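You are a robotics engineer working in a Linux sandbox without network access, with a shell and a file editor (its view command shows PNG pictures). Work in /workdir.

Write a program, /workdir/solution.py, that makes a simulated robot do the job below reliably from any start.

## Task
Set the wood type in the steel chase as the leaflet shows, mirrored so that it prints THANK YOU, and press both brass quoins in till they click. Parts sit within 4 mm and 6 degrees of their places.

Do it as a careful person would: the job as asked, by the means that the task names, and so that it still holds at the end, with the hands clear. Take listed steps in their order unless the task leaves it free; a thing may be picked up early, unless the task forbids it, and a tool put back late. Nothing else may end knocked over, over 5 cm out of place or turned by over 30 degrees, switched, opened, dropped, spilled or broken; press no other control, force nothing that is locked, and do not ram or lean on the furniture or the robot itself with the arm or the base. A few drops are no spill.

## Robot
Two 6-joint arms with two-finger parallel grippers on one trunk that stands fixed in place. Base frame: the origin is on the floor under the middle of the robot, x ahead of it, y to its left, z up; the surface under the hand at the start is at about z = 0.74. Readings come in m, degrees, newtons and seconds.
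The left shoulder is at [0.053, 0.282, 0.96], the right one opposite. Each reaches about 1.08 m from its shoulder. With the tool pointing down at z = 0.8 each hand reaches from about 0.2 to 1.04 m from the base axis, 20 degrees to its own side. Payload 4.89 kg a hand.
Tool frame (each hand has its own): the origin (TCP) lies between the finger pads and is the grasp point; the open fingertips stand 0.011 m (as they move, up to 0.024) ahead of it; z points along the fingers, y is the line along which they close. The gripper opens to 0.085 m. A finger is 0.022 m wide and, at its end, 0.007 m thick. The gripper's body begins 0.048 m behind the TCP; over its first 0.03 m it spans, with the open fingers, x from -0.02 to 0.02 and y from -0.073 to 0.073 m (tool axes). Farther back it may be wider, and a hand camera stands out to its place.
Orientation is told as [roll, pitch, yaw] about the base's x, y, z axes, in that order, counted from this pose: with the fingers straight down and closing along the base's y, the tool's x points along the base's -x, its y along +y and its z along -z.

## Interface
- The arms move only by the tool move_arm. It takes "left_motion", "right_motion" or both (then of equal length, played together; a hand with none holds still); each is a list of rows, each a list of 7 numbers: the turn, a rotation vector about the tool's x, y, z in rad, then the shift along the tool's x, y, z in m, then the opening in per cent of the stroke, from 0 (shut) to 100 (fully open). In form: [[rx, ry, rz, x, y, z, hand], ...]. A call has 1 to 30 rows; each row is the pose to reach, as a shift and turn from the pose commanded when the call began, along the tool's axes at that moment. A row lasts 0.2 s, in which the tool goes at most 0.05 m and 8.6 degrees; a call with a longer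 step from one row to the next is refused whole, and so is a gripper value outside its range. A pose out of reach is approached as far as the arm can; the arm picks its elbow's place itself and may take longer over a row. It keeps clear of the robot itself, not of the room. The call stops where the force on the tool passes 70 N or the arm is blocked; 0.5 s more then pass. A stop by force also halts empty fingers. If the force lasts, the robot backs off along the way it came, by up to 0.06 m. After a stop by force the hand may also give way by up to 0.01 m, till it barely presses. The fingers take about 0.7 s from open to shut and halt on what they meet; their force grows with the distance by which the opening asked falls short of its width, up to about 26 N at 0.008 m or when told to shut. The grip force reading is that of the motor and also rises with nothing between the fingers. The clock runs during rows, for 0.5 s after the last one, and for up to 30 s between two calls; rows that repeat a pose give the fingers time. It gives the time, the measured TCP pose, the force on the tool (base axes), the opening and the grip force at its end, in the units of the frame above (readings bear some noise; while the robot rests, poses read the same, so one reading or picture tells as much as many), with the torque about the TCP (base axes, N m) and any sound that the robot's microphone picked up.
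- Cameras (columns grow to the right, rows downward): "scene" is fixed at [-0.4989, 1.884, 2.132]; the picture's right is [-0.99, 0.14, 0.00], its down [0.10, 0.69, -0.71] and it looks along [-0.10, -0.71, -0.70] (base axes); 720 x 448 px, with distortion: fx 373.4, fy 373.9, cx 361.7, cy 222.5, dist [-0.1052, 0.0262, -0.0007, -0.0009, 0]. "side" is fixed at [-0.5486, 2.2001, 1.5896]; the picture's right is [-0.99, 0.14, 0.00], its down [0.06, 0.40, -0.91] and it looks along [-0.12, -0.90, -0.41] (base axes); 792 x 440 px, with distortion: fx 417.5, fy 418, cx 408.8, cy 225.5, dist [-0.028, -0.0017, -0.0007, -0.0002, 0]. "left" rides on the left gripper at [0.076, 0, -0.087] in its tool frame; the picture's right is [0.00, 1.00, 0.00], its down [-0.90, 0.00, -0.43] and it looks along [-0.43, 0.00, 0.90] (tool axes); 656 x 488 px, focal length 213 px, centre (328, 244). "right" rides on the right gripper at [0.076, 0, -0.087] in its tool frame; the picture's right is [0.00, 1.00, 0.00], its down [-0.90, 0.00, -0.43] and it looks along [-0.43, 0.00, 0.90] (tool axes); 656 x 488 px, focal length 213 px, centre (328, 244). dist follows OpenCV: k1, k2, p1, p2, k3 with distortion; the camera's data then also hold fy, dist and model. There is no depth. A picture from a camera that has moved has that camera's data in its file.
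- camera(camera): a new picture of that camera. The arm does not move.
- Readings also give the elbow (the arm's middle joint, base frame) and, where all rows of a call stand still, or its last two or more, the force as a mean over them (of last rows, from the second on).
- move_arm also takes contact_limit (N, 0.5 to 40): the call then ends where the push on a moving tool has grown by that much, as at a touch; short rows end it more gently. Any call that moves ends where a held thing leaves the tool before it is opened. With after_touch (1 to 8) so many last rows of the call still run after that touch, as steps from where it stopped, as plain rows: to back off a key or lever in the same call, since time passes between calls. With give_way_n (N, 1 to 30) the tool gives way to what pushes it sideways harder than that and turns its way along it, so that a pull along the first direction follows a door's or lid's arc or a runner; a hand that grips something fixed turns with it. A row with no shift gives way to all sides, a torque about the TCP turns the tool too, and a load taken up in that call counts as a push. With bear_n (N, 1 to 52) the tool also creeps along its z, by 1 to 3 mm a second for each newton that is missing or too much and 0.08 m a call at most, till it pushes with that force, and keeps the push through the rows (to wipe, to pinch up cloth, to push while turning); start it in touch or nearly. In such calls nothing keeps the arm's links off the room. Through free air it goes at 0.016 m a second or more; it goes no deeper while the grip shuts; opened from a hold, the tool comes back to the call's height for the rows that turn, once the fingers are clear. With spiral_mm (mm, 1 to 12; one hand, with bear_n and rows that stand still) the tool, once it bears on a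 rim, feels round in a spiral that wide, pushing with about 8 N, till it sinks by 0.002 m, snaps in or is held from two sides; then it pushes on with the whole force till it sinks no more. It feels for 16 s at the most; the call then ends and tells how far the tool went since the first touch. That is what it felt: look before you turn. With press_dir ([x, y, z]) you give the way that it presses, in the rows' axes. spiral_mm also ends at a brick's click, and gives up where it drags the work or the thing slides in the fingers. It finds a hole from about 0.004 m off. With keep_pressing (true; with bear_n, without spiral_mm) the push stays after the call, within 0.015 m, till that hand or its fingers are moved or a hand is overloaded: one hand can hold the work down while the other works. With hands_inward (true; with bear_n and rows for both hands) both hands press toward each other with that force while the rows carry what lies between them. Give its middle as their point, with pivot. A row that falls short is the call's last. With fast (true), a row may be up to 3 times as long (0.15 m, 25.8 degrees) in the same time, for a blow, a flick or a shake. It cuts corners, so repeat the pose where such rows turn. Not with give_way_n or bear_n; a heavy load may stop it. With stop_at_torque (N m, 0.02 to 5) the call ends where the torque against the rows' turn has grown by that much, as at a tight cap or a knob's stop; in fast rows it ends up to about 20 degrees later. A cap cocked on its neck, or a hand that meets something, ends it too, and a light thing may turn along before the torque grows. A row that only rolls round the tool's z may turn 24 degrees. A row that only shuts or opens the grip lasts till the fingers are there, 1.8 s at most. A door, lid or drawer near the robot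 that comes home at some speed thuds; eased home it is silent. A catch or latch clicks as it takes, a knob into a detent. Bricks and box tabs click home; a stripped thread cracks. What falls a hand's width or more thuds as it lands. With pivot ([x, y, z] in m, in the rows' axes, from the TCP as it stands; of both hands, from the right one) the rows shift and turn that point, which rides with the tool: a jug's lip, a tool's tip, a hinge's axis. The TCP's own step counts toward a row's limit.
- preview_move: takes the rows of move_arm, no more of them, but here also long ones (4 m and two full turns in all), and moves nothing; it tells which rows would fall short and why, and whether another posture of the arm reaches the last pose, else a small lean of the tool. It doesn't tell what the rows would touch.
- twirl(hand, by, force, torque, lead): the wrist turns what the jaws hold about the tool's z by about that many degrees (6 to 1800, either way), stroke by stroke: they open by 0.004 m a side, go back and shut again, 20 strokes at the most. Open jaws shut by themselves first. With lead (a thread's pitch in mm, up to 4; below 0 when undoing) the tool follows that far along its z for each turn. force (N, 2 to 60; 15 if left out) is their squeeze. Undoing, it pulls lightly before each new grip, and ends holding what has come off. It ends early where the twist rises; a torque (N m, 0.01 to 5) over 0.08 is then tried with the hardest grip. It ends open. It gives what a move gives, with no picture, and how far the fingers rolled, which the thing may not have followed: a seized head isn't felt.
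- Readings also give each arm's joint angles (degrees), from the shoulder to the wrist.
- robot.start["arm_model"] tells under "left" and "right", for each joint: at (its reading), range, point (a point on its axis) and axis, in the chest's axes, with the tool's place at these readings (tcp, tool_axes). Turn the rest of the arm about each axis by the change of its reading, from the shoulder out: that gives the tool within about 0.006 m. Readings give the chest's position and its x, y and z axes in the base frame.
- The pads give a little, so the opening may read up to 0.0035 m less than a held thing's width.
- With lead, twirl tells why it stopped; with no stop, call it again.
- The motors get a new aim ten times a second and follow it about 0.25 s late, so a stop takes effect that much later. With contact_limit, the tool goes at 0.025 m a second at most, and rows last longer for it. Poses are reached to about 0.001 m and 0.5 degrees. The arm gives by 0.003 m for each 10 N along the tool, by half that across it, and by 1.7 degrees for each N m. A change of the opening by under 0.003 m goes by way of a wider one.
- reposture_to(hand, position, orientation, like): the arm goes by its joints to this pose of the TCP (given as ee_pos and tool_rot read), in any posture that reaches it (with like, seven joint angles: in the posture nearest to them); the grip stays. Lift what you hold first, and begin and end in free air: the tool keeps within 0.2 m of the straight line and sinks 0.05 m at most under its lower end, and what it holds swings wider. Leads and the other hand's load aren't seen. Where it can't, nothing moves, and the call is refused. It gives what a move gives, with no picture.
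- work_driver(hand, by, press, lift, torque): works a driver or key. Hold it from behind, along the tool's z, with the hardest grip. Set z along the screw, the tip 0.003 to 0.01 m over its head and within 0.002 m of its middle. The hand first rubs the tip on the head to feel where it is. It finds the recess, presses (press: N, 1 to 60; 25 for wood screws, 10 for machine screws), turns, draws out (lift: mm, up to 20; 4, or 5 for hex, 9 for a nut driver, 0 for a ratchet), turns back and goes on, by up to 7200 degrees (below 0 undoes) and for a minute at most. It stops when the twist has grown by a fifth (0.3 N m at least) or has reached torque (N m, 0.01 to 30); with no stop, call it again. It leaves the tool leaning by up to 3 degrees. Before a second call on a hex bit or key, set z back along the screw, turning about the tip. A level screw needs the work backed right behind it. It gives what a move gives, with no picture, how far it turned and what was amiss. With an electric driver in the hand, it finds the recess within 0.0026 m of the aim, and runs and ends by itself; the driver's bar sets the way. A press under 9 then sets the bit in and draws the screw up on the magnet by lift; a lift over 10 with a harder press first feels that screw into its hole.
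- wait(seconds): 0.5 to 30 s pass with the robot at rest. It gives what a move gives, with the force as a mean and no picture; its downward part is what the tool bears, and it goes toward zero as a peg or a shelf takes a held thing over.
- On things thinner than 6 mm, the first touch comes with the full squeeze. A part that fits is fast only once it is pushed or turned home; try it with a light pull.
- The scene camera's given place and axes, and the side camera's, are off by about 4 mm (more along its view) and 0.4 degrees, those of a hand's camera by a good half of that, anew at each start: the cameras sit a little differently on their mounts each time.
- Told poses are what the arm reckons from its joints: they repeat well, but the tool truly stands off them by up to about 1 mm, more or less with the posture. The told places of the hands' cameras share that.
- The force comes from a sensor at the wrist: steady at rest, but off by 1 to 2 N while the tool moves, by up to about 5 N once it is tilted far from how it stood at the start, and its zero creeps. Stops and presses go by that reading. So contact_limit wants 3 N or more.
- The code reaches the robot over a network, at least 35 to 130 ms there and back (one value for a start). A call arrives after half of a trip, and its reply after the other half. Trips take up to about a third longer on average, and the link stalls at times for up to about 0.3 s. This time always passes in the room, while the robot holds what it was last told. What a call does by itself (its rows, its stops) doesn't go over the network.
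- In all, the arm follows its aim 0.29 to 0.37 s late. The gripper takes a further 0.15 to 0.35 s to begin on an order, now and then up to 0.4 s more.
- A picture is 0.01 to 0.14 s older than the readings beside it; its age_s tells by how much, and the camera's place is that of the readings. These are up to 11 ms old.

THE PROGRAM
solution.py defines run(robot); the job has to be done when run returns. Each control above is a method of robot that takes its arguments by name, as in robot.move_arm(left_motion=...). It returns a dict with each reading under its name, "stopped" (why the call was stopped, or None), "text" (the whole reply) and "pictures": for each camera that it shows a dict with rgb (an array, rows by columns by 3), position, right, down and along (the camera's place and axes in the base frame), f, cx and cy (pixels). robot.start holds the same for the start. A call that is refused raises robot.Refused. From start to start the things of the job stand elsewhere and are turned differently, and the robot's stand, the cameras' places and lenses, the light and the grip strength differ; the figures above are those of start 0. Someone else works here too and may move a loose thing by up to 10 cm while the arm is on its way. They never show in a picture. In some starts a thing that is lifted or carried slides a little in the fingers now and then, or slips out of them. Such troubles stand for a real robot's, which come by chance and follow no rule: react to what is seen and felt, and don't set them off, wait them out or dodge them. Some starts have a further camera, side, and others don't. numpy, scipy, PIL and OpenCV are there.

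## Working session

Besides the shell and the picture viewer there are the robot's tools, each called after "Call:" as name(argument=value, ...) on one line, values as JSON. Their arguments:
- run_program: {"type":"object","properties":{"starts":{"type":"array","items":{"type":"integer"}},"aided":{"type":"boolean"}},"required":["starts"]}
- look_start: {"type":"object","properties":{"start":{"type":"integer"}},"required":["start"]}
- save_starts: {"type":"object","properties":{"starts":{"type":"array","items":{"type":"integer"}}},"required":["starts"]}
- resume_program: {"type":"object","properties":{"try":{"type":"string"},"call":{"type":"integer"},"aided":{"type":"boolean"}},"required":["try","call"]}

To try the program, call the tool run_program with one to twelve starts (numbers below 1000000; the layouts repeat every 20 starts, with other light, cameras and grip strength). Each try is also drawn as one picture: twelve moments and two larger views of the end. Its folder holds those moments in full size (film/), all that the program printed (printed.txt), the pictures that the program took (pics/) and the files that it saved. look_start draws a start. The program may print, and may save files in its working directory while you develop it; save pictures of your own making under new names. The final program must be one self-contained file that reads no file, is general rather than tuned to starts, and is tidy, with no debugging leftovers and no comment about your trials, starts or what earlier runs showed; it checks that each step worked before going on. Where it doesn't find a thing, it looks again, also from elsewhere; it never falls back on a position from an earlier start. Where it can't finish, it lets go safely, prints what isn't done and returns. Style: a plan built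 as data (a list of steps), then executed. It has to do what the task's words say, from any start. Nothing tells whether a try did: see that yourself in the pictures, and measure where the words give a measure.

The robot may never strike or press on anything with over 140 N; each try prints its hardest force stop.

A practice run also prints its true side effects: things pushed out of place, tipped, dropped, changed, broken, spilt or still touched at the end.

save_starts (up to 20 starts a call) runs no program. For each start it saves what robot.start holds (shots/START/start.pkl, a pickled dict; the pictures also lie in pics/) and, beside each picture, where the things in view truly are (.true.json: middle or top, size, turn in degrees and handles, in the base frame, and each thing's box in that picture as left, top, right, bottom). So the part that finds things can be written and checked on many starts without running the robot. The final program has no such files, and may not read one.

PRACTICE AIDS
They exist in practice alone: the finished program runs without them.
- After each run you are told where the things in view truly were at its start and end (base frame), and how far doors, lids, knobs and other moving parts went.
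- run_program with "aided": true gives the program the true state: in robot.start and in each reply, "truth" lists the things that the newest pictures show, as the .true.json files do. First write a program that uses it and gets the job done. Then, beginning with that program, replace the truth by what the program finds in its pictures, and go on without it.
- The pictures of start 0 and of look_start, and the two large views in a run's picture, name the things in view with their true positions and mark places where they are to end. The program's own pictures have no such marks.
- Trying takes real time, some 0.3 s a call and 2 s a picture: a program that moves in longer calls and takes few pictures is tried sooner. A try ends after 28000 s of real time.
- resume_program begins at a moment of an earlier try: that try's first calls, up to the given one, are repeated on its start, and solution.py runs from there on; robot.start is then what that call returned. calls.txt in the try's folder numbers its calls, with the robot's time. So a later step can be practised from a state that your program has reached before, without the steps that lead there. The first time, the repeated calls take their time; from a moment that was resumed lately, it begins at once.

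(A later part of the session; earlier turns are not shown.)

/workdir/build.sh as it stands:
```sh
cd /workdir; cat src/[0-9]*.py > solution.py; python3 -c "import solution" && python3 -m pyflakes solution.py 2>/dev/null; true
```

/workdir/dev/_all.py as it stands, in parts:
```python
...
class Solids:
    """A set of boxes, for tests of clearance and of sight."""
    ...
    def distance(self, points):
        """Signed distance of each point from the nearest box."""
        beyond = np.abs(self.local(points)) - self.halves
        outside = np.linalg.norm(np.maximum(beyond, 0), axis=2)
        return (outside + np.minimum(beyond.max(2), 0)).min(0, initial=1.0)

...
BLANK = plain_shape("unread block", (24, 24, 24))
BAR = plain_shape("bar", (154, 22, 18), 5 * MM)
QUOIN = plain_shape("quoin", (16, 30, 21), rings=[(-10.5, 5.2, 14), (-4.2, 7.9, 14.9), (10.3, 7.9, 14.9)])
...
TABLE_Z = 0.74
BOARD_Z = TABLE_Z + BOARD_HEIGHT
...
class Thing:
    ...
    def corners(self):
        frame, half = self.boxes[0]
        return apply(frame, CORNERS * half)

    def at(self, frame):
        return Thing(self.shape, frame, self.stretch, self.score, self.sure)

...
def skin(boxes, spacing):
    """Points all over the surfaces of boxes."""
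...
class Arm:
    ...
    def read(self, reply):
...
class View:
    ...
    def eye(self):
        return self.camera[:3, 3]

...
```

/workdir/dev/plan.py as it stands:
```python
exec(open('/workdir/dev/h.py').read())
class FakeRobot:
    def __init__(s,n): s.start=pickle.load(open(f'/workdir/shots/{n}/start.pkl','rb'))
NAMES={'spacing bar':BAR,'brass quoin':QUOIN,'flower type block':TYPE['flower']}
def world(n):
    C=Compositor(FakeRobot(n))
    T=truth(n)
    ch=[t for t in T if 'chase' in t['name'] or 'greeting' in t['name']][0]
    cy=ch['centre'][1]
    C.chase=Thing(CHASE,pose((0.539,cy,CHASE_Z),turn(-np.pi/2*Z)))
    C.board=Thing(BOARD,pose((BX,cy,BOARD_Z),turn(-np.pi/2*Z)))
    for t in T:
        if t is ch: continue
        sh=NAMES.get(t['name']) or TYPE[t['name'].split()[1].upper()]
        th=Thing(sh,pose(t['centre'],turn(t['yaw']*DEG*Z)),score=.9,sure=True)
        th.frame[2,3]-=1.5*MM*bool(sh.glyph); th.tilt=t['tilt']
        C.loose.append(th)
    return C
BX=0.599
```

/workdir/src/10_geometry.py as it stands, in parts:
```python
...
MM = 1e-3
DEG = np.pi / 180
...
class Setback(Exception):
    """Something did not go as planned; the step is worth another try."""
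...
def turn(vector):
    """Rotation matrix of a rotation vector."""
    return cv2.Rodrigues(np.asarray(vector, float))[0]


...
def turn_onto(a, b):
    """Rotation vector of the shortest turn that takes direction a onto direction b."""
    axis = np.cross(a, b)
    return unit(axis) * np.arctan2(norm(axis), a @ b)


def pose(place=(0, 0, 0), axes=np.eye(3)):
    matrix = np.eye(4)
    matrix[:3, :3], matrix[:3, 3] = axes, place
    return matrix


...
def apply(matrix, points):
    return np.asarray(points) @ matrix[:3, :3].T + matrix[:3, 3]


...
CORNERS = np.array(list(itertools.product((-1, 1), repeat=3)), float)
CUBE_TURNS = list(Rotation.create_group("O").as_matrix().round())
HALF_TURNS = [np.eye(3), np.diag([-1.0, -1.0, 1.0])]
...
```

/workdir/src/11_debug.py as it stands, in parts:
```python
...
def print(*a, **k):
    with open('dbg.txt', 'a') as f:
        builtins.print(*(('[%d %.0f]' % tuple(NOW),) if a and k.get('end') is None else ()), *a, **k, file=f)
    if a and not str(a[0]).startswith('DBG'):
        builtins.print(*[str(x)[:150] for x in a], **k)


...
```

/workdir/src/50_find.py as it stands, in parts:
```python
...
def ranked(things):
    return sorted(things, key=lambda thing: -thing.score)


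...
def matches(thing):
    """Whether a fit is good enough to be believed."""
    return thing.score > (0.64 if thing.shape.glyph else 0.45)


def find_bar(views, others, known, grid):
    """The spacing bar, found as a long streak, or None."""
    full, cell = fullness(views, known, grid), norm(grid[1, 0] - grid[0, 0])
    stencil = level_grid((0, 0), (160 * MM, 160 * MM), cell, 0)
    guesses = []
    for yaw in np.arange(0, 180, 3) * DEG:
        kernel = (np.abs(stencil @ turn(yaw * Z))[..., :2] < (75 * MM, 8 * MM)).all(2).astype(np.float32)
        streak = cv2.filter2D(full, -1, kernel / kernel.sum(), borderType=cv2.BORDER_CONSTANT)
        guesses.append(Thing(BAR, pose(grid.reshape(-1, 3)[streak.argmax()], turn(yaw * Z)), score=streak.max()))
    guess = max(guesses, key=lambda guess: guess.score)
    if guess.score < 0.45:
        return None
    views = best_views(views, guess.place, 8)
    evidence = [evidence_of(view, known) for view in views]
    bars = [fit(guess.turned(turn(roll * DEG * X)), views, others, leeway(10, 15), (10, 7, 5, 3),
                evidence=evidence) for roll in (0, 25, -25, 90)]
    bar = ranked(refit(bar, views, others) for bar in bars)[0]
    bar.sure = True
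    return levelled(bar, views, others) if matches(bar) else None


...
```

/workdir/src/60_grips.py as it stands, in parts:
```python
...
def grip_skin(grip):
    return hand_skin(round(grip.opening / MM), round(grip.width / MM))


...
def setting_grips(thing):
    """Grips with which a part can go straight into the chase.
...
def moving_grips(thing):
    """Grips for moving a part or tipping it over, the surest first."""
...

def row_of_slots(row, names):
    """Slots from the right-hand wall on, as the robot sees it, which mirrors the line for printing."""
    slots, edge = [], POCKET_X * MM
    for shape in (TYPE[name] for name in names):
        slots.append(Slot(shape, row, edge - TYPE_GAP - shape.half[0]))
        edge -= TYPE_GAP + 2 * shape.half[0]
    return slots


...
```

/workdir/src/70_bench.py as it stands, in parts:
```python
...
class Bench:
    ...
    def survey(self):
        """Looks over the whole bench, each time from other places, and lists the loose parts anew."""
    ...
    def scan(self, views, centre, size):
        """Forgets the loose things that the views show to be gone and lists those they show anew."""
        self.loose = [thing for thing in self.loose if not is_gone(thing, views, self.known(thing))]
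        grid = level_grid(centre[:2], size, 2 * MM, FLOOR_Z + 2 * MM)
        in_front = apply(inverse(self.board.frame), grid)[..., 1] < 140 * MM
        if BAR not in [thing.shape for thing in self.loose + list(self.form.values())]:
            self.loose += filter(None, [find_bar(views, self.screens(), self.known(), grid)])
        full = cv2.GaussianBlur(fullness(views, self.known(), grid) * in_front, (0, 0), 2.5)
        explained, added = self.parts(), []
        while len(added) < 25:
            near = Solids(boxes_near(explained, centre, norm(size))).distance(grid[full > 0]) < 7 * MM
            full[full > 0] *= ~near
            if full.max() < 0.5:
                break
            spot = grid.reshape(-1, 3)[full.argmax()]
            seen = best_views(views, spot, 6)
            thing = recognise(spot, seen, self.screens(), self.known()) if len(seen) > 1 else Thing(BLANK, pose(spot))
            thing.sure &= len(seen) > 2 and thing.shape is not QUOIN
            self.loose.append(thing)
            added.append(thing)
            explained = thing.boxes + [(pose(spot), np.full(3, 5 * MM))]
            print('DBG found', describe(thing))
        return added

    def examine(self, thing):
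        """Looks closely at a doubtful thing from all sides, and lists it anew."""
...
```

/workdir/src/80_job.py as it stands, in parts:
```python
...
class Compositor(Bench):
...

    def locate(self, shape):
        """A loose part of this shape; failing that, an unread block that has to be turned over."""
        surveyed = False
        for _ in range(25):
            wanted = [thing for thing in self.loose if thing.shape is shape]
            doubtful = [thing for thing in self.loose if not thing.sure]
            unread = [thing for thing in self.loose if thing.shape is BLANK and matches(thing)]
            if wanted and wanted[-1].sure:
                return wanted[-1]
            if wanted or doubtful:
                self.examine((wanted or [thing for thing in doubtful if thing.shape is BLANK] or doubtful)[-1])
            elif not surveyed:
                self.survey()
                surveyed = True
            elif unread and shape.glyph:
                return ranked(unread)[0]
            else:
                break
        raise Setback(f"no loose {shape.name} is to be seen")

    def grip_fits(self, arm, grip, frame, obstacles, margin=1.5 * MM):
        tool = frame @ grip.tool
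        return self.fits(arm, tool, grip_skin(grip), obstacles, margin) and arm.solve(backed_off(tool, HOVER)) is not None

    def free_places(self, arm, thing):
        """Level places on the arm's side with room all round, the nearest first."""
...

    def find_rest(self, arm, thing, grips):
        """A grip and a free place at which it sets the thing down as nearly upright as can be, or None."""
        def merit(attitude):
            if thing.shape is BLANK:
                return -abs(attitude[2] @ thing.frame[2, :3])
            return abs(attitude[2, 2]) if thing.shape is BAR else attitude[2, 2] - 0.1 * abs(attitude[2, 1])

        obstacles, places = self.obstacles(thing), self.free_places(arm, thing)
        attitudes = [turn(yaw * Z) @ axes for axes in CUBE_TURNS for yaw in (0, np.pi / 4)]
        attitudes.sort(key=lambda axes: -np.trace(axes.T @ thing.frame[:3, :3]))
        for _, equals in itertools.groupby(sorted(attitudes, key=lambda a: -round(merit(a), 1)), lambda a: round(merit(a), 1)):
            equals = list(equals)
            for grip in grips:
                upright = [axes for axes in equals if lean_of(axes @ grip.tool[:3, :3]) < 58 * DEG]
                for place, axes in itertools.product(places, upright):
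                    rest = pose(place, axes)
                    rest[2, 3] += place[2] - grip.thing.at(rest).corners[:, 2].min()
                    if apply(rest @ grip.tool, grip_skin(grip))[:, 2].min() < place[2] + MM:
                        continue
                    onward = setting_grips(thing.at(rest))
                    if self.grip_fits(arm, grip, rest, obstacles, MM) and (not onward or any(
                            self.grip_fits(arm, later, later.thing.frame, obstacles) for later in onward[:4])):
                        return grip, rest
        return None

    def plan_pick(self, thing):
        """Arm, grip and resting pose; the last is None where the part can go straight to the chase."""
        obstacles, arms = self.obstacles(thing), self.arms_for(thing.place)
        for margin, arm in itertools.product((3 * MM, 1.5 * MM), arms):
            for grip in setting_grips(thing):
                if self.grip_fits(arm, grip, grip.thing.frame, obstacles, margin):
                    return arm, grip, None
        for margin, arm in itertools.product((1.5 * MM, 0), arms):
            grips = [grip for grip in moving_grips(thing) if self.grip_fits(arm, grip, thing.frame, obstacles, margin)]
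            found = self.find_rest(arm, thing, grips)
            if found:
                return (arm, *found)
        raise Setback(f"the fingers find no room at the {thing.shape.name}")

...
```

```bash
cd /workdir; python3 - <<'E'
import re
p='src/60_grips.py'; s=open(p).read()
s=s.replace('''def row_of_slots(row, names):''','''def can_stand(grip, up):
    """Whether a grip can set its thing down with this direction of the thing pointing up."""
    foot = (grip.thing.at(np.eye(4)).corners @ up).min()
    return -grip.tool[:3, 2] @ up > np.cos(58 * DEG) and (apply(grip.tool, grip_skin(grip)) @ up).min() > foot + MM


def uprightness(thing, up):
    """How good an attitude is. An unread block is best turned so that other faces show."""
    if thing.shape is BLANK:
        return -abs(up @ thing.frame[2, :3])
    return abs(up[2]) if thing.shape is BAR else up[2] - 0.1 * abs(up[1])


def onward_grips(thing):
    """Grips that take a resting part a step nearer to the chase."""
    better = [up for up in FACES if uprightness(thing, up) > uprightness(thing, thing.frame[2, :3]) + 0.5]
    return setting_grips(thing)[:4] or [grip for grip in moving_grips(thing) if any(can_stand(grip, up) for up in better)]


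def row_of_slots(row, names):''')
open(p,'w').write(s)
p='src/10_geometry.py'; s=open(p).read()
s=s.replace('''CUBE_TURNS = list''','''FACES = [X, -X, Y, -Y, Z, -Z]
CUBE_TURNS = list''')
open(p,'w').write(s)
p='src/80_job.py'; s=open(p).read()
a=s.index('    def find_rest(');b=s.index('    def plan_pick(')
s=s[:a]+'''    def find_rest(self, arm, thing, grips):
        """A grip and a free place at which it sets the thing down as nearly upright as can be, or None.

        From that place the hand must be able to take the thing on.
        """
        obstacles, places = self.obstacles(thing), self.free_places(arm, thing)
        for up in sorted(FACES, key=lambda up: -uprightness(thing, up)):
            able = [grip for grip in grips if can_stand(grip, up)]
            stood = turn(turn_onto(thing.frame[:3, :3] @ up, Z)) @ thing.frame[:3, :3]
            for place, yaw in itertools.product(places, (0, 45, -45, 90, -90, 135, -135, 180) if able else ()):
                rest = thing.at(pose(place, turn(yaw * DEG * Z) @ stood))
                rest.frame[2, 3] += place[2] - rest.corners[:, 2].min()
                grip = next((grip for grip in able if self.grip_fits(arm, grip, rest.frame, obstacles, MM)), None)
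                if grip and any(self.grip_fits(arm, later, later.thing.frame, obstacles, 3 * MM) for later in onward_grips(rest)):
                    return grip, rest.frame
        return None

'''+s[b:]
a=s.index('    def locate(');b=s.index('    def grip_fits(')
s=s[:a]+'''    def locate(self, shape):
        """A loose part of this shape; failing that, a block that has to be turned over to be read."""
        surveyed = False
        for _ in range(30):
            wanted = [thing for thing in self.loose if thing.shape is shape]
            doubtful = [thing for thing in self.loose if not thing.sure]
            unread = [thing for thing in self.loose if thing.shape is BLANK and matches(thing)]
            lying = [thing for thing in self.loose if thing.shape.glyph and not faces_up(thing)]
            if wanted and wanted[-1].sure:
                return wanted[-1]
            if wanted:
                self.examine(wanted[-1])
            elif doubtful:
                self.examine(min(doubtful, key=lambda thing: (thing.shape is not BLANK, thing.score)))
            elif not surveyed:
                self.survey()
                surveyed = True
            elif shape.glyph and unread + lying:
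                return (ranked(unread) + ranked(lying)[::-1])[0]
            else:
                break
        raise Setback(f"no loose {shape.name} is to be seen")

'''+s[b:]
open(p,'w').write(s)
p='src/50_find.py'; s=open(p).read()
s=s.replace('''def find_bar(''','''def faces_up(thing):
    return thing.frame[2, 2] > 0.7


def find_bar(''')
open(p,'w').write(s)
p='src/70_bench.py'; s=open(p).read()
s=s.replace("thing.sure &= len(seen) > 2 and thing.shape is not QUOIN","thing.sure &= len(seen) > 2 and thing.shape is not QUOIN and faces_up(thing)")
open(p,'w').write(s)
E
grep -n "rest" src/80_job.py
```

```text
47:        """Level places on the arm's side with room all round, the nearest first."""
61:    def find_rest(self, arm, thing, grips):
71:                rest = thing.at(pose(place, turn(yaw * DEG * Z) @ stood))
72:                rest.frame[2, 3] += place[2] - rest.corners[:, 2].min()
73:                grip = next((grip for grip in able if self.grip_fits(arm, grip, rest.frame, obstacles, MM)), None)
74:                if grip and any(self.grip_fits(arm, later, later.thing.frame, obstacles, 3 * MM) for later in onward_grips(rest)):
75:                    return grip, rest.frame
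79:        """Arm, grip and resting pose; the last is None where the part can go straight to the chase."""
87:            found = self.find_rest(arm, thing, grips)
124:    def put_down(self, arm, held, rest):
126:        tool = rest @ inverse(held.frame)
130:        self.loose.append(Thing(held.shape, rest, held.stretch))
141:            arm, grip, rest = self.plan_pick(thing)
142:            print('DBG plan', describe(thing), arm.side, grip.tool.round(3).tolist(), grip.opening, None if rest is None else rest.round(3).tolist())
147:            if rest is None:
149:            self.put_down(arm, held, rest)
275:            found = arm.opening > 10 * MM and self.find_rest(arm, thing, [grip])
```

```bash
cd /workdir; cat > dev/t3.py <<'E'
exec(open('/workdir/dev/plan.py').read())
rng=np.random.default_rng(int(sys.argv[1]))
for n in map(int,sys.argv[2:]):
    C=world(n)
    for T in [t for t in C.loose if t.tilt>=90]+[C.loose[i] for i in rng.choice(len(C.loose),2)]:
        f0=T.frame.copy(); res=[]; t0=time.time()
        base=TABLE_Z if T.place[2]<0.7545 or T.tilt>5 else BOARD_Z
        for up in (X,-X,Y,-Y,-Z) if T.shape is not BAR else (Y,):
          for yaw in rng.uniform(0,360,3):
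            ax=turn(yaw*DEG*Z)@(turn(np.pi*X) if up[2]<0 else turn(turn_onto(up,Z)))
            T.frame=pose(f0[:3,3],ax); T.frame[2,3]+=base-T.corners[:,2].min()
            if Solids(C.obstacles(T)).distance(skin(T.boxes,4*MM)).min()<-0.5*MM: res.append('-'); continue
            k=0
            try:
                while k<6:
                    arm,g,rest=C.plan_pick(T)
                    if rest is None: break
                    T.frame=rest; k+=1
                res.append(str(k))
            except Setback as e: res.append(f'X{k}')
        T.frame=f0
        print(n,T.shape.name,T.place,T.tilt,' '.join(res),'%.0fs'%(time.time()-t0),flush=True)
E
(timeout 550 python3 dev/t3.py 1 8 1 6 9 > dev/o1.txt 2>&1 &  timeout 550 python3 dev/t3.py 2 13 17 18 14 > dev/o2.txt 2>&1; wait); cat dev/o1.txt dev/o2.txt
```

```text
8 T [ 0.59 -0.33  0.75] 90 2 1 2 1 1 1 1 1 2 1 2 1 2 2 2 26s
8 quoin [0.41 0.05 0.75] 180 1 2 1 1 1 1 1 1 1 1 1 1 2 2 2 28s
8 Y [0.63 0.37 0.75] 0 1 1 1 1 1 1 1 1 1 1 1 1 2 2 2 22s
8 Y [0.63 0.37 0.75] 0 1 1 1 1 1 1 1 1 1 1 1 1 2 2 2 22s
1 flower [ 0.41 -0.08  0.75] 90 1 1 1 1 1 2 1 1 1 1 1 2 2 2 2 29s
1 quoin [ 0.62 -0.33  0.75] 90 1 1 1 1 1 2 1 1 2 1 1 1 2 2 2 23s
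1 E [ 0.66 -0.23  0.76] 0 1 1 1 1 1 1 1 1 1 1 1 1 2 2 2 29s
1 bar [ 0.7  -0.06  0.76] 0 2 - 2 5s
6 A [ 0.42 -0.01  0.75] 90 - - - 2 - 2 2 2 2 1 - 1 2 2 2 24s
6 H [ 0.47 -0.29  0.76] 0 2 1 1 1 1 2 1 2 2 1 1 1 2 2 2 31s
6 A [ 0.42 -0.01  0.75] 90 1 2 - 2 - - 2 2 1 2 2 - - - 2 21s
Traceback (most recent call last):
  File "/workdir/dev/t3.py", line 4, in <module>
    C=world(n)
  File "<string>", line 14, in world
KeyError: 'WORK'
13 H [ 0.47 -0.28  0.75] 90 2 1 2 2 2 1 2 1 1 2 1 1 2 2 2 30s
13 N [0.58 0.38 0.75] 90 1 1 1 1 1 1 1 1 1 1 1 1 2 2 2 20s
13 quoin [0.42 0.19 0.75] 90 2 2 2 2 2 1 2 1 1 1 1 1 2 3 2 30s
13 quoin [ 0.59 -0.17  0.76] 0 1 1 1 1 1 1 1 1 1 1 1 1 2 2 2 24s
13 A [0.65 0.16 0.76] 0 1 1 1 1 1 1 1 1 1 1 1 2 2 2 2 36s
17 flower [ 0.43 -0.06  0.75] 90 2 2 2 1 2 3 1 1 1 1 1 1 2 2 2 35s
17 quoin [ 0.42 -0.11  0.75] 90 2 1 2 2 1 1 1 1 1 1 1 1 2 2 2 27s
17 O [ 0.35 -0.04  0.75] 0 1 1 1 1 1 1 1 1 1 1 1 1 2 2 2 31s
17 L [0.58 0.23 0.76] 0 1 1 1 1 1 1 1 1 1 1 1 1 2 2 2 29s
18 flower [ 0.46 -0.33  0.75] 90 2 2 2 2 2 1 2 2 1 1 1 1 2 2 2 25s
18 U [ 0.51 -0.32  0.75] 20 1 1 1 2 2 2 1 2 2 1 2 1 2 2 2 25s
18 H [ 0.63 -0.32  0.75] 19 2 2 2 1 1 1 1 1 1 1 2 1 2 - - 20s
Traceback (most recent call last):
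  File "/workdir/dev/t3.py", line 4, in <module>
    C=world(n)
  File "<string>", line 14, in world
KeyError: 'WORK'
```

```bash
cd /workdir; sed -i "s/        if t is ch: continue/        if t is ch or not (t['name'] in NAMES or t['name'].startswith('letter')): continue/" dev/plan.py; sh build.sh; python3 -c "import ast;ast.parse(open('solution.py').read())"; wc -l solution.py; grep -n "def find_rest" -A18 src/80_job.py | head -30
```

```text
1766 solution.py
61:    def find_rest(self, arm, thing, grips):
62-        """A grip and a free place at which it sets the thing down as nearly upright as can be, or None.
63-
64-        From that place the hand must be able to take the thing on.
65-        """
66-        obstacles, places = self.obstacles(thing), self.free_places(arm, thing)
67-        for up in sorted(FACES, key=lambda up: -uprightness(thing, up)):
68-            able = [grip for grip in grips if can_stand(grip, up)]
69-            stood = turn(turn_onto(thing.frame[:3, :3] @ up, Z)) @ thing.frame[:3, :3]
70-            for place, yaw in itertools.product(places, (0, 45, -45, 90, -90, 135, -135, 180) if able else ()):
71-                rest = thing.at(pose(place, turn(yaw * DEG * Z) @ stood))
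72-                rest.frame[2, 3] += place[2] - rest.corners[:, 2].min()
73-                grip = next((grip for grip in able if self.grip_fits(arm, grip, rest.frame, obstacles, MM)), None)
74-                if grip and any(self.grip_fits(arm, later, later.thing.frame, obstacles, 3 * MM) for later in onward_grips(rest)):
75-                    return grip, rest.frame
76-        return None
77-
78-    def plan_pick(self, thing):
79-        """Arm, grip and resting pose; the last is None where the part can go straight to the chase."""
```

Call:
run_program(starts=[8,1,37,38,33,24,25,27,30,31,32,34])

```text
start 8: the program ran to its end; ended at 1020 s after 890 calls; force stops 0; side effects: none; picture: runs/017_start8/film.png
truly, at the start (base frame, m): spacing bar middle [0.697, 0.005, 0.758], turned -87.0 degrees; letter t block middle [0.591, -0.327, 0.751], turned -35.0 degrees; letter h block middle [0.653, -0.135, 0.761], turned 176.0 degrees; letter a block middle [0.549, -0.123, 0.761], turned 30.0 degrees; letter n block middle [0.367, -0.015, 0.752], turned -49.0 degrees; letter k block middle [0.514, 0.371, 0.752], turned -6.0 degrees; flower type block middle [0.463, -0.281, 0.761], turned 37.0 degrees; letter y block middle [0.63, 0.368, 0.752], turned -118.0 degrees; letter o block middle [0.636, 0.26, 0.761], turned -56.0 degrees; letter u block middle [0.717, 0.145, 0.761], turned -148.0 degrees; flower type block middle [0.438, -0.177, 0.757], turned -123.0 degrees; brass quoin middle [0.41, 0.053, 0.75], turned -1.0 degrees; brass quoin middle [0.699, -0.105, 0.759], turned 108.0 degrees; letter e block middle [0.659, -0.225, 0.761], turned 86.0 degrees; letter l block middle [0.579, 0.225, 0.761], turned -85.0 degrees; steel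 chase middle [0.539, 0.0, 0.756], turned -90.0 degrees
truly, at the end (base frame, m): spacing bar middle [0.541, 0.0, 0.763], turned 90.0 degrees; letter t block middle [0.567, -0.058, 0.766], turned -90.0 degrees; letter h block middle [0.567, -0.034, 0.766], turned -90.0 degrees; letter a block middle [0.567, -0.008, 0.766], turned -90.0 degrees; letter n block middle [0.567, 0.017, 0.766], turned 90.0 degrees; letter k block middle [0.567, 0.041, 0.766], turned -90.0 degrees; flower type block middle [0.514, -0.059, 0.766], turned 89.0 degrees; letter y block middle [0.514, -0.035, 0.766], turned -91.0 degrees; letter o block middle [0.514, -0.007, 0.766], turned -91.0 degrees; letter u block middle [0.514, 0.019, 0.766], turned -91.0 degrees; flower type block middle [0.514, 0.042, 0.766], turned 89.0 degrees; brass quoin middle [0.514, 0.061, 0.765], turned -90.0 degrees; brass quoin middle [0.568, 0.061, 0.766], turned 90.0 degrees; letter l block middle [0.579, 0.225, 0.761], turned -85.0 degrees; letter e block middle [0.659, -0.225, 0.761], turned 86.0 degrees
Setback at 'put in the far quoin': the part slipped out of the fingers
Setback at 'put in the far quoin': the part slipped out of the fingers
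THANK YOU is set and both quoins have clicked.

start 1: the program ran to its end; ended at 943 s after 745 calls; force stops 0; side effects: none; picture: runs/017_start1/film.png
truly, at the start (base frame, m): spacing bar middle [0.703, -0.055, 0.758], turned -100.0 degrees; letter t block middle [0.479, -0.196, 0.761], turned 139.0 degrees; letter h block middle [0.487, -0.315, 0.756], turned 52.0 degrees; letter a block middle [0.489, 0.151, 0.761], turned -133.0 degrees; letter n block middle [0.542, 0.15, 0.761], turned 15.0 degrees; letter k block middle [0.635, -0.06, 0.761], turned 148.0 degrees; flower type block middle [0.432, -0.126, 0.756], turned -112.0 degrees; letter y block middle [0.426, 0.179, 0.752], turned -88.0 degrees; letter o block middle [0.605, 0.297, 0.761], turned 132.0 degrees; letter u block middle [0.351, 0.006, 0.752], turned 175.0 degrees; flower type block middle [0.414, -0.076, 0.75], turned 27.0 degrees; brass quoin middle [0.554, -0.118, 0.759], turned -113.0 degrees; brass quoin middle [0.619, -0.332, 0.748], turned 66.0 degrees; letter e block middle [0.659, -0.225, 0.761], turned 86.0 degrees; letter l block middle [0.579, 0.225, 0.761], turned -85.0 degrees; steel chase middle [0.539, 0.0, 0.756], turned -90.0 degrees
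truly, at the end (base frame, m): spacing bar middle [0.54, 0.0, 0.763], turned 90.0 degrees; letter t block middle [0.566, -0.058, 0.766], turned -90.0 degrees; letter h block middle [0.566, -0.035, 0.766], turned -90.0 degrees; letter a block middle [0.566, -0.009, 0.766], turned -90.0 degrees; letter n block middle [0.566, 0.016, 0.766], turned -90.0 degrees; letter k block middle [0.566, 0.04, 0.766], turned -90.0 degrees; flower type block middle [0.513, -0.059, 0.766], turned 90.0 degrees; letter y block middle [0.513, -0.035, 0.766], turned -90.0 degrees; letter o block middle [0.513, -0.008, 0.766], turned 90.0 degrees; letter u block middle [0.513, 0.019, 0.766], turned -90.0 degrees; flower type block middle [0.513, 0.041, 0.766], turned 90.0 degrees; brass quoin middle [0.566, 0.061, 0.765], turned 90.0 degrees; brass quoin middle [0.513, 0.061, 0.765], turned -90.0 degrees; letter l block middle [0.579, 0.225, 0.761], turned -85.0 degrees; letter e block middle [0.659, -0.225, 0.761], turned 86.0 degrees
THANK YOU is set and both quoins have clicked.

start 37: the program ran to its end; ended at 979 s after 767 calls; force stops 0; side effects: none; picture: runs/017_start37/film.png
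truly, at the start (base frame, m): spacing bar middle [0.429, 0.23, 0.756], turned 24.0 degrees; letter t block middle [0.53, -0.146, 0.761], turned 126.0 degrees; letter h block middle [0.619, -0.315, 0.757], turned 39.0 degrees; letter a block middle [0.724, 0.187, 0.761], turned 86.0 degrees; letter n block middle [0.637, 0.172, 0.761], turned 173.0 degrees; letter k block middle [0.358, 0.135, 0.752], turned 171.0 degrees; flower type block middle [0.434, -0.201, 0.756], turned 102.0 degrees; letter y block middle [0.474, 0.314, 0.757], turned 134.0 degrees; letter o block middle [0.354, -0.04, 0.752], turned 129.0 degrees; letter u block middle [0.645, -0.079, 0.761], turned -168.0 degrees; flower type block middle [0.428, -0.058, 0.75], turned -13.0 degrees; brass quoin middle [0.425, -0.108, 0.748], turned 172.0 degrees; brass quoin middle [0.631, 0.091, 0.759], turned -162.0 degrees; letter l block middle [0.579, 0.225, 0.761], turned -85.0 degrees; letter e block middle [0.659, -0.225, 0.761], turned 86.0 degrees; steel chase middle [0.539, 0.0, 0.756], turned -90.0 degrees
truly, at the end (base frame, m): spacing bar middle [0.54, 0.0, 0.763], turned 90.0 degrees; letter t block middle [0.566, -0.058, 0.766], turned -90.0 degrees; letter h block middle [0.566, -0.034, 0.766], turned -90.0 degrees; letter a block middle [0.566, -0.008, 0.766], turned -90.0 degrees; letter n block middle [0.566, 0.017, 0.766], turned 90.0 degrees; letter k block middle [0.566, 0.04, 0.766], turned -90.0 degrees; flower type block middle [0.514, -0.059, 0.766], turned -90.0 degrees; letter y block middle [0.513, -0.035, 0.766], turned -89.0 degrees; letter o block middle [0.513, -0.008, 0.766], turned 90.0 degrees; letter u block middle [0.513, 0.018, 0.766], turned -90.0 degrees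; flower type block middle [0.513, 0.042, 0.766], turned -90.0 degrees; brass quoin middle [0.513, 0.061, 0.765], turned -90.0 degrees; brass quoin middle [0.566, 0.061, 0.765], turned -91.0 degrees; letter l block middle [0.579, 0.225, 0.761], turned -85.0 degrees; letter e block middle [0.659, -0.225, 0.761], turned 86.0 degrees
Setback at 'lay the spacing bar': something is in the way at the bar
Setback at 'lay the spacing bar': the part slipped out of the fingers
Setback at 'set the K': the K does not stand in its slot
Setback at 'put in the near quoin': the part slipped out of the fingers
THANK YOU is set and both quoins have clicked.

start 38: the program ran to its end; ended at 739 s after 624 calls; force stops 0; side effects: none; picture: runs/017_start38/film.png
truly, at the start (base frame, m): spacing bar middle [0.68, -0.037, 0.758], turned -130.0 degrees; letter t block middle [0.561, -0.12, 0.761], turned 18.0 degrees; letter h block middle [0.63, -0.319, 0.756], turned -16.0 degrees; letter a block middle [0.434, 0.033, 0.756], turned 153.0 degrees; letter n block middle [0.542, 0.285, 0.761], turned 83.0 degrees; letter k block middle [0.473, 0.137, 0.761], turned 89.0 degrees; flower type block middle [0.394, -0.033, 0.752], turned -106.0 degrees; letter y block middle [0.502, 0.365, 0.752], turned -72.0 degrees; letter o block middle [0.412, -0.177, 0.752], turned 110.0 degrees; letter u block middle [0.507, -0.318, 0.756], turned 164.0 degrees; flower type block middle [0.46, -0.325, 0.75], turned -108.0 degrees; brass quoin middle [0.361, 0.076, 0.75], turned 66.0 degrees; brass quoin middle [0.585, 0.117, 0.759], turned 20.0 degrees; letter l block middle [0.579, 0.225, 0.761], turned -85.0 degrees; letter e block middle [0.659, -0.225, 0.761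], turned 86.0 degrees; steel chase middle [0.539, 0.0, 0.756], turned -90.0 degrees
truly, at the end (base frame, m): spacing bar middle [0.539, -0.001, 0.763], turned 90.0 degrees; letter t block middle [0.565, -0.058, 0.766], turned -90.0 degrees; letter h block middle [0.565, -0.035, 0.766], turned -90.0 degrees; letter a block middle [0.565, -0.009, 0.766], turned -90.0 degrees; letter n block middle [0.565, 0.017, 0.766], turned -90.0 degrees; letter k block middle [0.565, 0.04, 0.766], turned -90.0 degrees; flower type block middle [0.512, -0.059, 0.766], turned -90.0 degrees; letter y block middle [0.512, -0.035, 0.766], turned -90.0 degrees; letter o block middle [0.512, -0.008, 0.766], turned 90.0 degrees; letter u block middle [0.512, 0.018, 0.766], turned -90.0 degrees; flower type block middle [0.512, 0.042, 0.766], turned 90.0 degrees; brass quoin middle [0.565, 0.061, 0.765], turned 90.0 degrees; brass quoin middle [0.512, 0.061, 0.765], turned 90.0 degrees; letter l block middle [0.579, 0.225, 0.761], turned -85.0 degrees; letter e block middle [0.659, -0.225, 0.761], turned 86.0 degrees
Setback at 'set the H': the part slipped out of the fingers
THANK YOU is set and both quoins have clicked.

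start 33: the program ran to its end; ended at 820 s after 700 calls; force stops 0; side effects: none; picture: runs/017_start33/film.png
truly, at the start (base frame, m): spacing bar middle [0.697, 0.055, 0.758], turned -87.0 degrees; letter t block middle [0.523, -0.126, 0.761], turned -83.0 degrees; letter h block middle [0.475, -0.276, 0.752], turned 21.0 degrees; letter a block middle [0.65, 0.162, 0.761], turned -21.0 degrees; letter n block middle [0.576, 0.379, 0.752], turned -57.0 degrees; letter k block middle [0.575, 0.232, 0.761], turned 100.0 degrees; flower type block middle [0.379, 0.124, 0.752], turned 165.0 degrees; letter y block middle [0.689, 0.305, 0.761], turned 72.0 degrees; letter o block middle [0.424, 0.136, 0.752], turned 72.0 degrees; letter u block middle [0.349, -0.05, 0.752], turned 95.0 degrees; flower type block middle [0.7, -0.072, 0.761], turned -56.0 degrees; brass quoin middle [0.425, 0.19, 0.748], turned -152.0 degrees; brass quoin middle [0.59, -0.168, 0.759], turned 90.0 degrees; letter l block middle [0.579, 0.275, 0.761], turned -85.0 degrees; letter e block middle [0.659, -0.175, 0.761], turned 86.0 degrees; steel chase middle [0.539, 0.05, 0.756], turned -90.0 degrees
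truly, at the end (base frame, m): spacing bar middle [0.54, 0.05, 0.763], turned 90.0 degrees; letter t block middle [0.566, -0.008, 0.766], turned -90.0 degrees; letter h block middle [0.566, 0.016, 0.766], turned -90.0 degrees; letter a block middle [0.566, 0.041, 0.766], turned -90.0 degrees; letter n block middle [0.566, 0.066, 0.766], turned 90.0 degrees; letter k block middle [0.566, 0.09, 0.766], turned -90.0 degrees; flower type block middle [0.514, -0.008, 0.766], turned 90.0 degrees; letter y block middle [0.513, 0.015, 0.766], turned -90.0 degrees; letter o block middle [0.514, 0.042, 0.766], turned 90.0 degrees; letter u block middle [0.514, 0.069, 0.766], turned -90.0 degrees; flower type block middle [0.514, 0.091, 0.766], turned -90.0 degrees; brass quoin middle [0.514, 0.111, 0.765], turned -91.0 degrees; brass quoin middle [0.567, 0.111, 0.765], turned 90.0 degrees; letter l block middle [0.579, 0.275, 0.761], turned -85.0 degrees; letter e block middle [0.659, -0.175, 0.761], turned 86.0 degrees
Setback at 'set the K': the K does not stand in its slot
Setback at 'set the Y': the part slipped out of the fingers
THANK YOU is set and both quoins have clicked.

start 24: the program ran to its end; ended at 797 s after 657 calls; force stops 0; side effects: none; picture: runs/017_start24/film.png
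truly, at the start (base frame, m): spacing bar middle [0.697, 0.005, 0.758], turned -87.0 degrees; letter t block middle [0.451, -0.203, 0.761], turned 3.0 degrees; letter h block middle [0.621, -0.338, 0.752], turned 41.0 degrees; letter a block middle [0.628, -0.01, 0.761], turned 95.0 degrees; letter n block middle [0.725, -0.099, 0.761], turned -96.0 degrees; letter k block middle [0.706, 0.187, 0.761], turned 177.0 degrees; flower type block middle [0.384, -0.259, 0.752], turned 36.0 degrees; letter y block middle [0.583, 0.276, 0.761], turned -142.0 degrees; letter o block middle [0.43, 0.056, 0.752], turned 12.0 degrees; letter u block middle [0.612, -0.285, 0.761], turned 0.0 degrees; flower type block middle [0.718, -0.156, 0.761], turned 49.0 degrees; brass quoin middle [0.56, -0.267, 0.759], turned -57.0 degrees; brass quoin middle [0.654, -0.175, 0.759], turned -81.0 degrees; steel chase middle [0.539, 0.0, 0.756], turned -90.0 degrees; letter l block middle [0.579, 0.225, 0.761], turned -85.0 degrees; greeting work board middle [0.599, 0.0, 0.755], turned -90.0 degrees
truly, at the end (base frame, m): spacing bar middle [0.542, -0.002, 0.763], turned 90.0 degrees; letter t block middle [0.569, -0.059, 0.766], turned -90.0 degrees; letter h block middle [0.569, -0.035, 0.766], turned -90.0 degrees; letter a block middle [0.569, -0.01, 0.766], turned -90.0 degrees; letter n block middle [0.568, 0.015, 0.766], turned -90.0 degrees; letter k block middle [0.568, 0.039, 0.766], turned -90.0 degrees; flower type block middle [0.516, -0.06, 0.766], turned 90.0 degrees; letter y block middle [0.516, -0.036, 0.766], turned -90.0 degrees; letter o block middle [0.516, -0.009, 0.766], turned -90.0 degrees; letter u block middle [0.515, 0.017, 0.766], turned -90.0 degrees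; flower type block middle [0.515, 0.04, 0.766], turned 90.0 degrees; brass quoin middle [0.568, 0.06, 0.765], turned 90.0 degrees; brass quoin middle [0.515, 0.059, 0.765], turned 90.0 degrees; letter l block middle [0.579, 0.225, 0.761], turned -85.0 degrees; letter e block middle [0.659, -0.225, 0.761], turned 86.0 degrees
Setback at 'set the flower': the part slipped out of the fingers
THANK YOU is set and both quoins have clicked.

start 25: the program ran to its end; ended at 712 s after 587 calls; force stops 0; side effects: none; picture: runs/017_start25/film.png
truly, at the start (base frame, m): spacing bar middle [0.697, 0.005, 0.758], turned -87.0 degrees; letter t block middle [0.561, 0.117, 0.761], turned -122.0 degrees; letter h block middle [0.563, -0.179, 0.761], turned -50.0 degrees; letter a block middle [0.694, 0.145, 0.761], turned -103.0 degrees; letter n block middle [0.362, 0.038, 0.752], turned 173.0 degrees; letter k block middle [0.553, 0.281, 0.761], turned 66.0 degrees; flower type block middle [0.592, -0.121, 0.761], turned -159.0 degrees; letter y block middle [0.721, 0.204, 0.761], turned 12.0 degrees; letter o block middle [0.414, 0.222, 0.752], turned 86.0 degrees; letter u block middle [0.669, -0.102, 0.761], turned 170.0 degrees; flower type block middle [0.433, -0.3, 0.752], turned 40.0 degrees; brass quoin middle [0.379, -0.026, 0.75], turned 93.0 degrees; letter l block middle [0.579, 0.225, 0.761], turned -85.0 degrees; letter e block middle [0.659, -0.225, 0.761], turned 86.0 degrees; greeting work board middle [0.599, 0.0, 0.755], turned -90.0 degrees; greeting leaflet middle [0.881, 0.026, 0.873], turned -90.0 degrees
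truly, at the end (base frame, m): spacing bar middle [0.54, 0.003, 0.763], turned -91.0 degrees; letter t block middle [0.566, -0.055, 0.766], turned -90.0 degrees; letter h block middle [0.566, -0.031, 0.766], turned -91.0 degrees; letter a block middle [0.567, -0.005, 0.766], turned -90.0 degrees; letter n block middle [0.567, 0.02, 0.766], turned 90.0 degrees; letter k block middle [0.567, 0.043, 0.766], turned -90.0 degrees; flower type block middle [0.515, 0.045, 0.766], turned 90.0 degrees; letter y block middle [0.513, -0.032, 0.766], turned -90.0 degrees; letter o block middle [0.513, -0.004, 0.766], turned 90.0 degrees; letter u block middle [0.514, 0.022, 0.766], turned -90.0 degrees; flower type block middle [0.513, -0.056, 0.766], turned 90.0 degrees; brass quoin middle [0.514, 0.064, 0.765], turned -91.0 degrees; brass quoin middle [0.567, 0.063, 0.765], turned 89.0 degrees; letter l block middle [0.579, 0.225, 0.761], turned -85.0 degrees; letter e block middle [0.659, -0.225, 0.761], turned 86.0 degrees
Setback at 'lay the spacing bar': the part slipped out of the fingers
THANK YOU is set and both quoins have clicked.

start 27: the program ran to its end; ended at 789 s after 628 calls; force stops 0; side effects: none; picture: runs/017_start27/film.png
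truly, at the start (base frame, m): spacing bar middle [0.697, -0.045, 0.758], turned -87.0 degrees; letter t block middle [0.626, -0.167, 0.761], turned -24.0 degrees; letter h block middle [0.651, -0.225, 0.761], turned 84.0 degrees; letter a block middle [0.632, 0.209, 0.761], turned -177.0 degrees; letter n block middle [0.624, 0.158, 0.761], turned -19.0 degrees; letter k block middle [0.368, 0.0, 0.752], turned -94.0 degrees; flower type block middle [0.352, -0.264, 0.752], turned -126.0 degrees; letter y block middle [0.716, 0.06, 0.761], turned 93.0 degrees; letter o block middle [0.382, -0.068, 0.752], turned 153.0 degrees; letter u block middle [0.414, -0.167, 0.752], turned 99.0 degrees; flower type block middle [0.454, -0.251, 0.761], turned -89.0 degrees; brass quoin middle [0.478, 0.059, 0.759], turned -83.0 degrees; brass quoin middle [0.719, 0.145, 0.759], turned 31.0 degrees; letter e block middle [0.659, -0.275, 0.761], turned 86.0 degrees; letter l block middle [0.579, 0.175, 0.761], turned -85.0 degrees; steel chase middle [0.539, -0.05, 0.756], turned -90.0 degrees
truly, at the end (base frame, m): spacing bar middle [0.539, -0.05, 0.763], turned 90.0 degrees; letter t block middle [0.565, -0.108, 0.766], turned -90.0 degrees; letter h block middle [0.565, -0.084, 0.766], turned -90.0 degrees; letter a block middle [0.565, -0.059, 0.766], turned -90.0 degrees; letter n block middle [0.565, -0.034, 0.766], turned -90.0 degrees; letter k block middle [0.566, -0.009, 0.766], turned -90.0 degrees; flower type block middle [0.512, -0.109, 0.766], turned 90.0 degrees; letter y block middle [0.512, -0.085, 0.766], turned -90.0 degrees; letter o block middle [0.512, -0.058, 0.766], turned -90.0 degrees; letter u block middle [0.512, -0.032, 0.766], turned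 -90.0 degrees; flower type block middle [0.512, -0.009, 0.766], turned 90.0 degrees; brass quoin middle [0.565, 0.011, 0.765], turned 91.0 degrees; brass quoin middle [0.512, 0.011, 0.765], turned -90.0 degrees; letter l block middle [0.579, 0.175, 0.761], turned -85.0 degrees; letter e block middle [0.659, -0.275, 0.761], turned 86.0 degrees
Setback at 'put in the far quoin': the part slipped out of the fingers
THANK YOU is set and both quoins have clicked.

start 30: the program ran to its end; ended at 697 s after 645 calls; force stops 0; side effects: none; picture: runs/017_start30/film.png
truly, at the start (base frame, m): spacing bar middle [0.687, -0.021, 0.758], turned 92.0 degrees; letter t block middle [0.549, -0.373, 0.761], turned 79.0 degrees; letter h block middle [0.435, -0.32, 0.757], turned -108.0 degrees; letter a block middle [0.514, 0.134, 0.761], turned -177.0 degrees; letter n block middle [0.427, 0.208, 0.752], turned -127.0 degrees; letter k block middle [0.58, 0.061, 0.761], turned -86.0 degrees; flower type block middle [0.687, -0.172, 0.761], turned -64.0 degrees; letter y block middle [0.72, 0.111, 0.761], turned 2.0 degrees; letter o block middle [0.634, -0.049, 0.761], turned 40.0 degrees; letter u block middle [0.634, -0.104, 0.761], turned 29.0 degrees; flower type block middle [0.514, -0.321, 0.761], turned 83.0 degrees; brass quoin middle [0.401, 0.043, 0.75], turned -22.0 degrees; brass quoin middle [0.428, -0.215, 0.75], turned -66.0 degrees; letter e block middle [0.659, -0.325, 0.761], turned 86.0 degrees; letter l block middle [0.579, 0.125, 0.761], turned -85.0 degrees; greeting work board middle [0.599, -0.1, 0.755], turned -90.0 degrees
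truly, at the end (base frame, m): spacing bar middle [0.54, -0.102, 0.763], turned -89.0 degrees; letter t block middle [0.567, -0.16, 0.766], turned -89.0 degrees; letter h block middle [0.567, -0.136, 0.766], turned -89.0 degrees; letter a block middle [0.567, -0.111, 0.766], turned -90.0 degrees; letter n block middle [0.567, -0.086, 0.766], turned 90.0 degrees; letter k block middle [0.566, -0.062, 0.766], turned -90.0 degrees; flower type block middle [0.513, -0.061, 0.766], turned -89.0 degrees; letter y block middle [0.514, -0.137, 0.766], turned -89.0 degrees; letter o block middle [0.514, -0.11, 0.766], turned -89.0 degrees; letter u block middle [0.513, -0.084, 0.766], turned -89.0 degrees; flower type block middle [0.514, -0.161, 0.766], turned 91.0 degrees; brass quoin middle [0.566, -0.041, 0.765], turned 91.0 degrees; brass quoin middle [0.513, -0.041, 0.765], turned 90.0 degrees; letter l block middle [0.579, 0.125, 0.761], turned -85.0 degrees; letter e block middle [0.659, -0.325, 0.761], turned 86.0 degrees
Setback at 'set the K': the K does not stand in its slot
Setback at 'put in the far quoin': the quoin does not go into its slot
Setback at 'put in the far quoin': the K does not stand in its slot
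THANK YOU is set and both quoins have clicked.

start 31: the program ran to its end; ended at 705 s after 602 calls; force stops 0; side effects: none; picture: runs/017_start31/film.png
truly, at the start (base frame, m): spacing bar middle [0.697, 0.055, 0.758], turned -87.0 degrees; letter t block middle [0.342, -0.039, 0.752], turned -89.0 degrees; letter h block middle [0.498, -0.223, 0.761], turned 177.0 degrees; letter a block middle [0.605, -0.086, 0.761], turned 10.0 degrees; letter n block middle [0.559, 0.177, 0.761], turned -52.0 degrees; letter k block middle [0.337, 0.204, 0.752], turned -179.0 degrees; flower type block middle [0.713, -0.054, 0.761], turned -111.0 degrees; letter y block middle [0.699, 0.361, 0.757], turned 5.0 degrees; letter o block middle [0.611, 0.34, 0.761], turned 106.0 degrees; letter u block middle [0.333, -0.127, 0.752], turned -73.0 degrees; flower type block middle [0.539, -0.224, 0.761], turned -27.0 degrees; brass quoin middle [0.434, 0.158, 0.75], turned -87.0 degrees; brass quoin middle [0.528, -0.135, 0.759], turned -11.0 degrees; letter l block middle [0.579, 0.275, 0.761], turned -85.0 degrees; steel chase middle [0.539, 0.05, 0.756], turned -90.0 degrees; greeting work board middle [0.599, 0.05, 0.755], turned -90.0 degrees
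truly, at the end (base frame, m): spacing bar middle [0.54, 0.05, 0.763], turned 90.0 degrees; letter t block middle [0.566, -0.008, 0.766], turned -90.0 degrees; letter h block middle [0.566, 0.016, 0.766], turned -90.0 degrees; letter a block middle [0.566, 0.042, 0.766], turned -90.0 degrees; letter n block middle [0.566, 0.067, 0.766], turned -90.0 degrees; letter k block middle [0.566, 0.091, 0.766], turned -90.0 degrees; flower type block middle [0.513, 0.092, 0.766], turned -90.0 degrees; letter y block middle [0.513, 0.015, 0.766], turned -90.0 degrees; letter o block middle [0.514, 0.043, 0.766], turned 90.0 degrees; letter u block middle [0.513, 0.069, 0.766], turned -90.0 degrees; flower type block middle [0.513, -0.008, 0.766], turned -90.0 degrees; brass quoin middle [0.513, 0.111, 0.765], turned 90.0 degrees; brass quoin middle [0.566, 0.111, 0.765], turned 90.0 degrees; letter l block middle [0.579, 0.275, 0.761], turned -85.0 degrees; letter e block middle [0.659, -0.175, 0.761], turned 86.0 degrees
THANK YOU is set and both quoins have clicked.

start 32: the program ran to its end; ended at 210 s after 172 calls; force stops 0; side effects: none; picture: runs/017_start32/film.png
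truly, at the start (base frame, m): spacing bar middle [0.697, 0.005, 0.758], turned -87.0 degrees; letter t block middle [0.63, 0.089, 0.761], turned 163.0 degrees; letter h block middle [0.453, -0.153, 0.761], turned 101.0 degrees; letter a block middle [0.391, 0.185, 0.752], turned -140.0 degrees; letter n block middle [0.71, 0.24, 0.761], turned -16.0 degrees; letter k block middle [0.669, 0.157, 0.761], turned 19.0 degrees; flower type block middle [0.367, 0.031, 0.752], turned -46.0 degrees; letter y block middle [0.521, 0.318, 0.752], turned 73.0 degrees; letter o block middle [0.531, 0.117, 0.761], turned 10.0 degrees; letter u block middle [0.548, -0.206, 0.761], turned -82.0 degrees; flower type block middle [0.521, -0.28, 0.761], turned 90.0 degrees; brass quoin middle [0.454, 0.317, 0.75], turned -75.0 degrees; brass quoin middle [0.703, -0.119, 0.759], turned -146.0 degrees; letter l block middle [0.579, 0.225, 0.761], turned -85.0 degrees; letter e block middle [0.659, -0.225, 0.761], turned 86.0 degrees; greeting work board middle [0.599, 0.0, 0.755], turned -90.0 degrees
truly, at the end (base frame, m): spacing bar middle [0.725, -0.007, 0.758], turned -86.0 degrees; letter t block middle [0.63, 0.089, 0.761], turned 163.0 degrees; letter h block middle [0.453, -0.153, 0.761], turned 101.0 degrees; letter a block middle [0.391, 0.185, 0.752], turned -140.0 degrees; letter n block middle [0.71, 0.24, 0.761], turned -16.0 degrees; letter k block middle [0.669, 0.157, 0.761], turned 19.0 degrees; flower type block middle [0.367, 0.031, 0.752], turned -46.0 degrees; letter y block middle [0.521, 0.318, 0.752], turned 73.0 degrees; letter o block middle [0.531, 0.117, 0.761], turned 10.0 degrees; letter u block middle [0.548, -0.206, 0.761], turned -82.0 degrees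; flower type block middle [0.521, -0.28, 0.761], turned 90.0 degrees; brass quoin middle [0.454, 0.317, 0.75], turned -75.0 degrees; brass quoin middle [0.703, -0.119, 0.759], turned -146.0 degrees; letter l block middle [0.579, 0.225, 0.761], turned -85.0 degrees; letter e block middle [0.659, -0.225, 0.761], turned 86.0 degrees
Setback at 'lay the spacing bar': the fingers met something at the bar
Setback at 'lay the spacing bar': the fingers find no room at the bar
Setback at 'lay the spacing bar': the fingers find no room at the bar
Setback at 'lay the spacing bar': the fingers find no room at the bar
Setback at 'lay the spacing bar': the fingers find no room at the bar
Setback at 'lay the spacing bar': the fingers find no room at the bar
Not done: lay the spacing bar; set the T; set the H; set the A; set the N; set the K; set the flower; set the Y; set the O; set the U; set the flower;

start 34: the program ran to its end; ended at 639 s after 547 calls; force stops 0; side effects: none; picture: runs/017_start34/film.png
truly, at the start (base frame, m): spacing bar middle [0.644, 0.188, 0.758], turned -174.0 degrees; letter t block middle [0.612, -0.392, 0.761], turned 73.0 degrees; letter h block middle [0.412, -0.084, 0.752], turned -112.0 degrees; letter a block middle [0.719, 0.122, 0.761], turned -11.0 degrees; letter n block middle [0.527, 0.094, 0.761], turned 109.0 degrees; letter k block middle [0.455, 0.113, 0.761], turned 144.0 degrees; flower type block middle [0.34, -0.073, 0.752], turned -119.0 degrees; letter y block middle [0.508, 0.195, 0.761], turned -15.0 degrees; letter o block middle [0.424, 0.053, 0.752], turned -51.0 degrees; letter u block middle [0.463, -0.223, 0.761], turned 75.0 degrees; flower type block middle [0.688, -0.204, 0.761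], turned -148.0 degrees; brass quoin middle [0.374, 0.059, 0.75], turned 22.0 degrees; brass quoin middle [0.451, -0.175, 0.759], turned -19.0 degrees; letter e block middle [0.659, -0.325, 0.761], turned 86.0 degrees; letter l block middle [0.579, 0.125, 0.761], turned -85.0 degrees; greeting leaflet middle [0.882, -0.124, 0.873], turned -89.0 degrees
truly, at the end (base frame, m): spacing bar middle [0.54, -0.1, 0.763], turned 90.0 degrees; letter t block middle [0.566, -0.158, 0.766], turned -90.0 degrees; letter h block middle [0.566, -0.134, 0.766], turned 90.0 degrees; letter a block middle [0.566, -0.108, 0.766], turned -90.0 degrees; letter n block middle [0.566, -0.083, 0.766], turned 90.0 degrees; letter k block middle [0.566, -0.059, 0.766], turned -90.0 degrees; flower type block middle [0.513, -0.159, 0.766], turned -90.0 degrees; letter y block middle [0.513, -0.135, 0.766], turned -90.0 degrees; letter o block middle [0.513, -0.108, 0.766], turned -90.0 degrees; letter u block middle [0.513, -0.081, 0.766], turned -90.0 degrees; flower type block middle [0.513, -0.058, 0.766], turned -90.0 degrees; brass quoin middle [0.513, -0.039, 0.765], turned 90.0 degrees; brass quoin middle [0.566, -0.039, 0.765], turned 90.0 degrees; letter l block middle [0.579, 0.125, 0.761], turned -85.0 degrees; letter e block middle [0.659, -0.325, 0.761], turned 86.0 degrees
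THANK YOU is set and both quoins have clicked.
```

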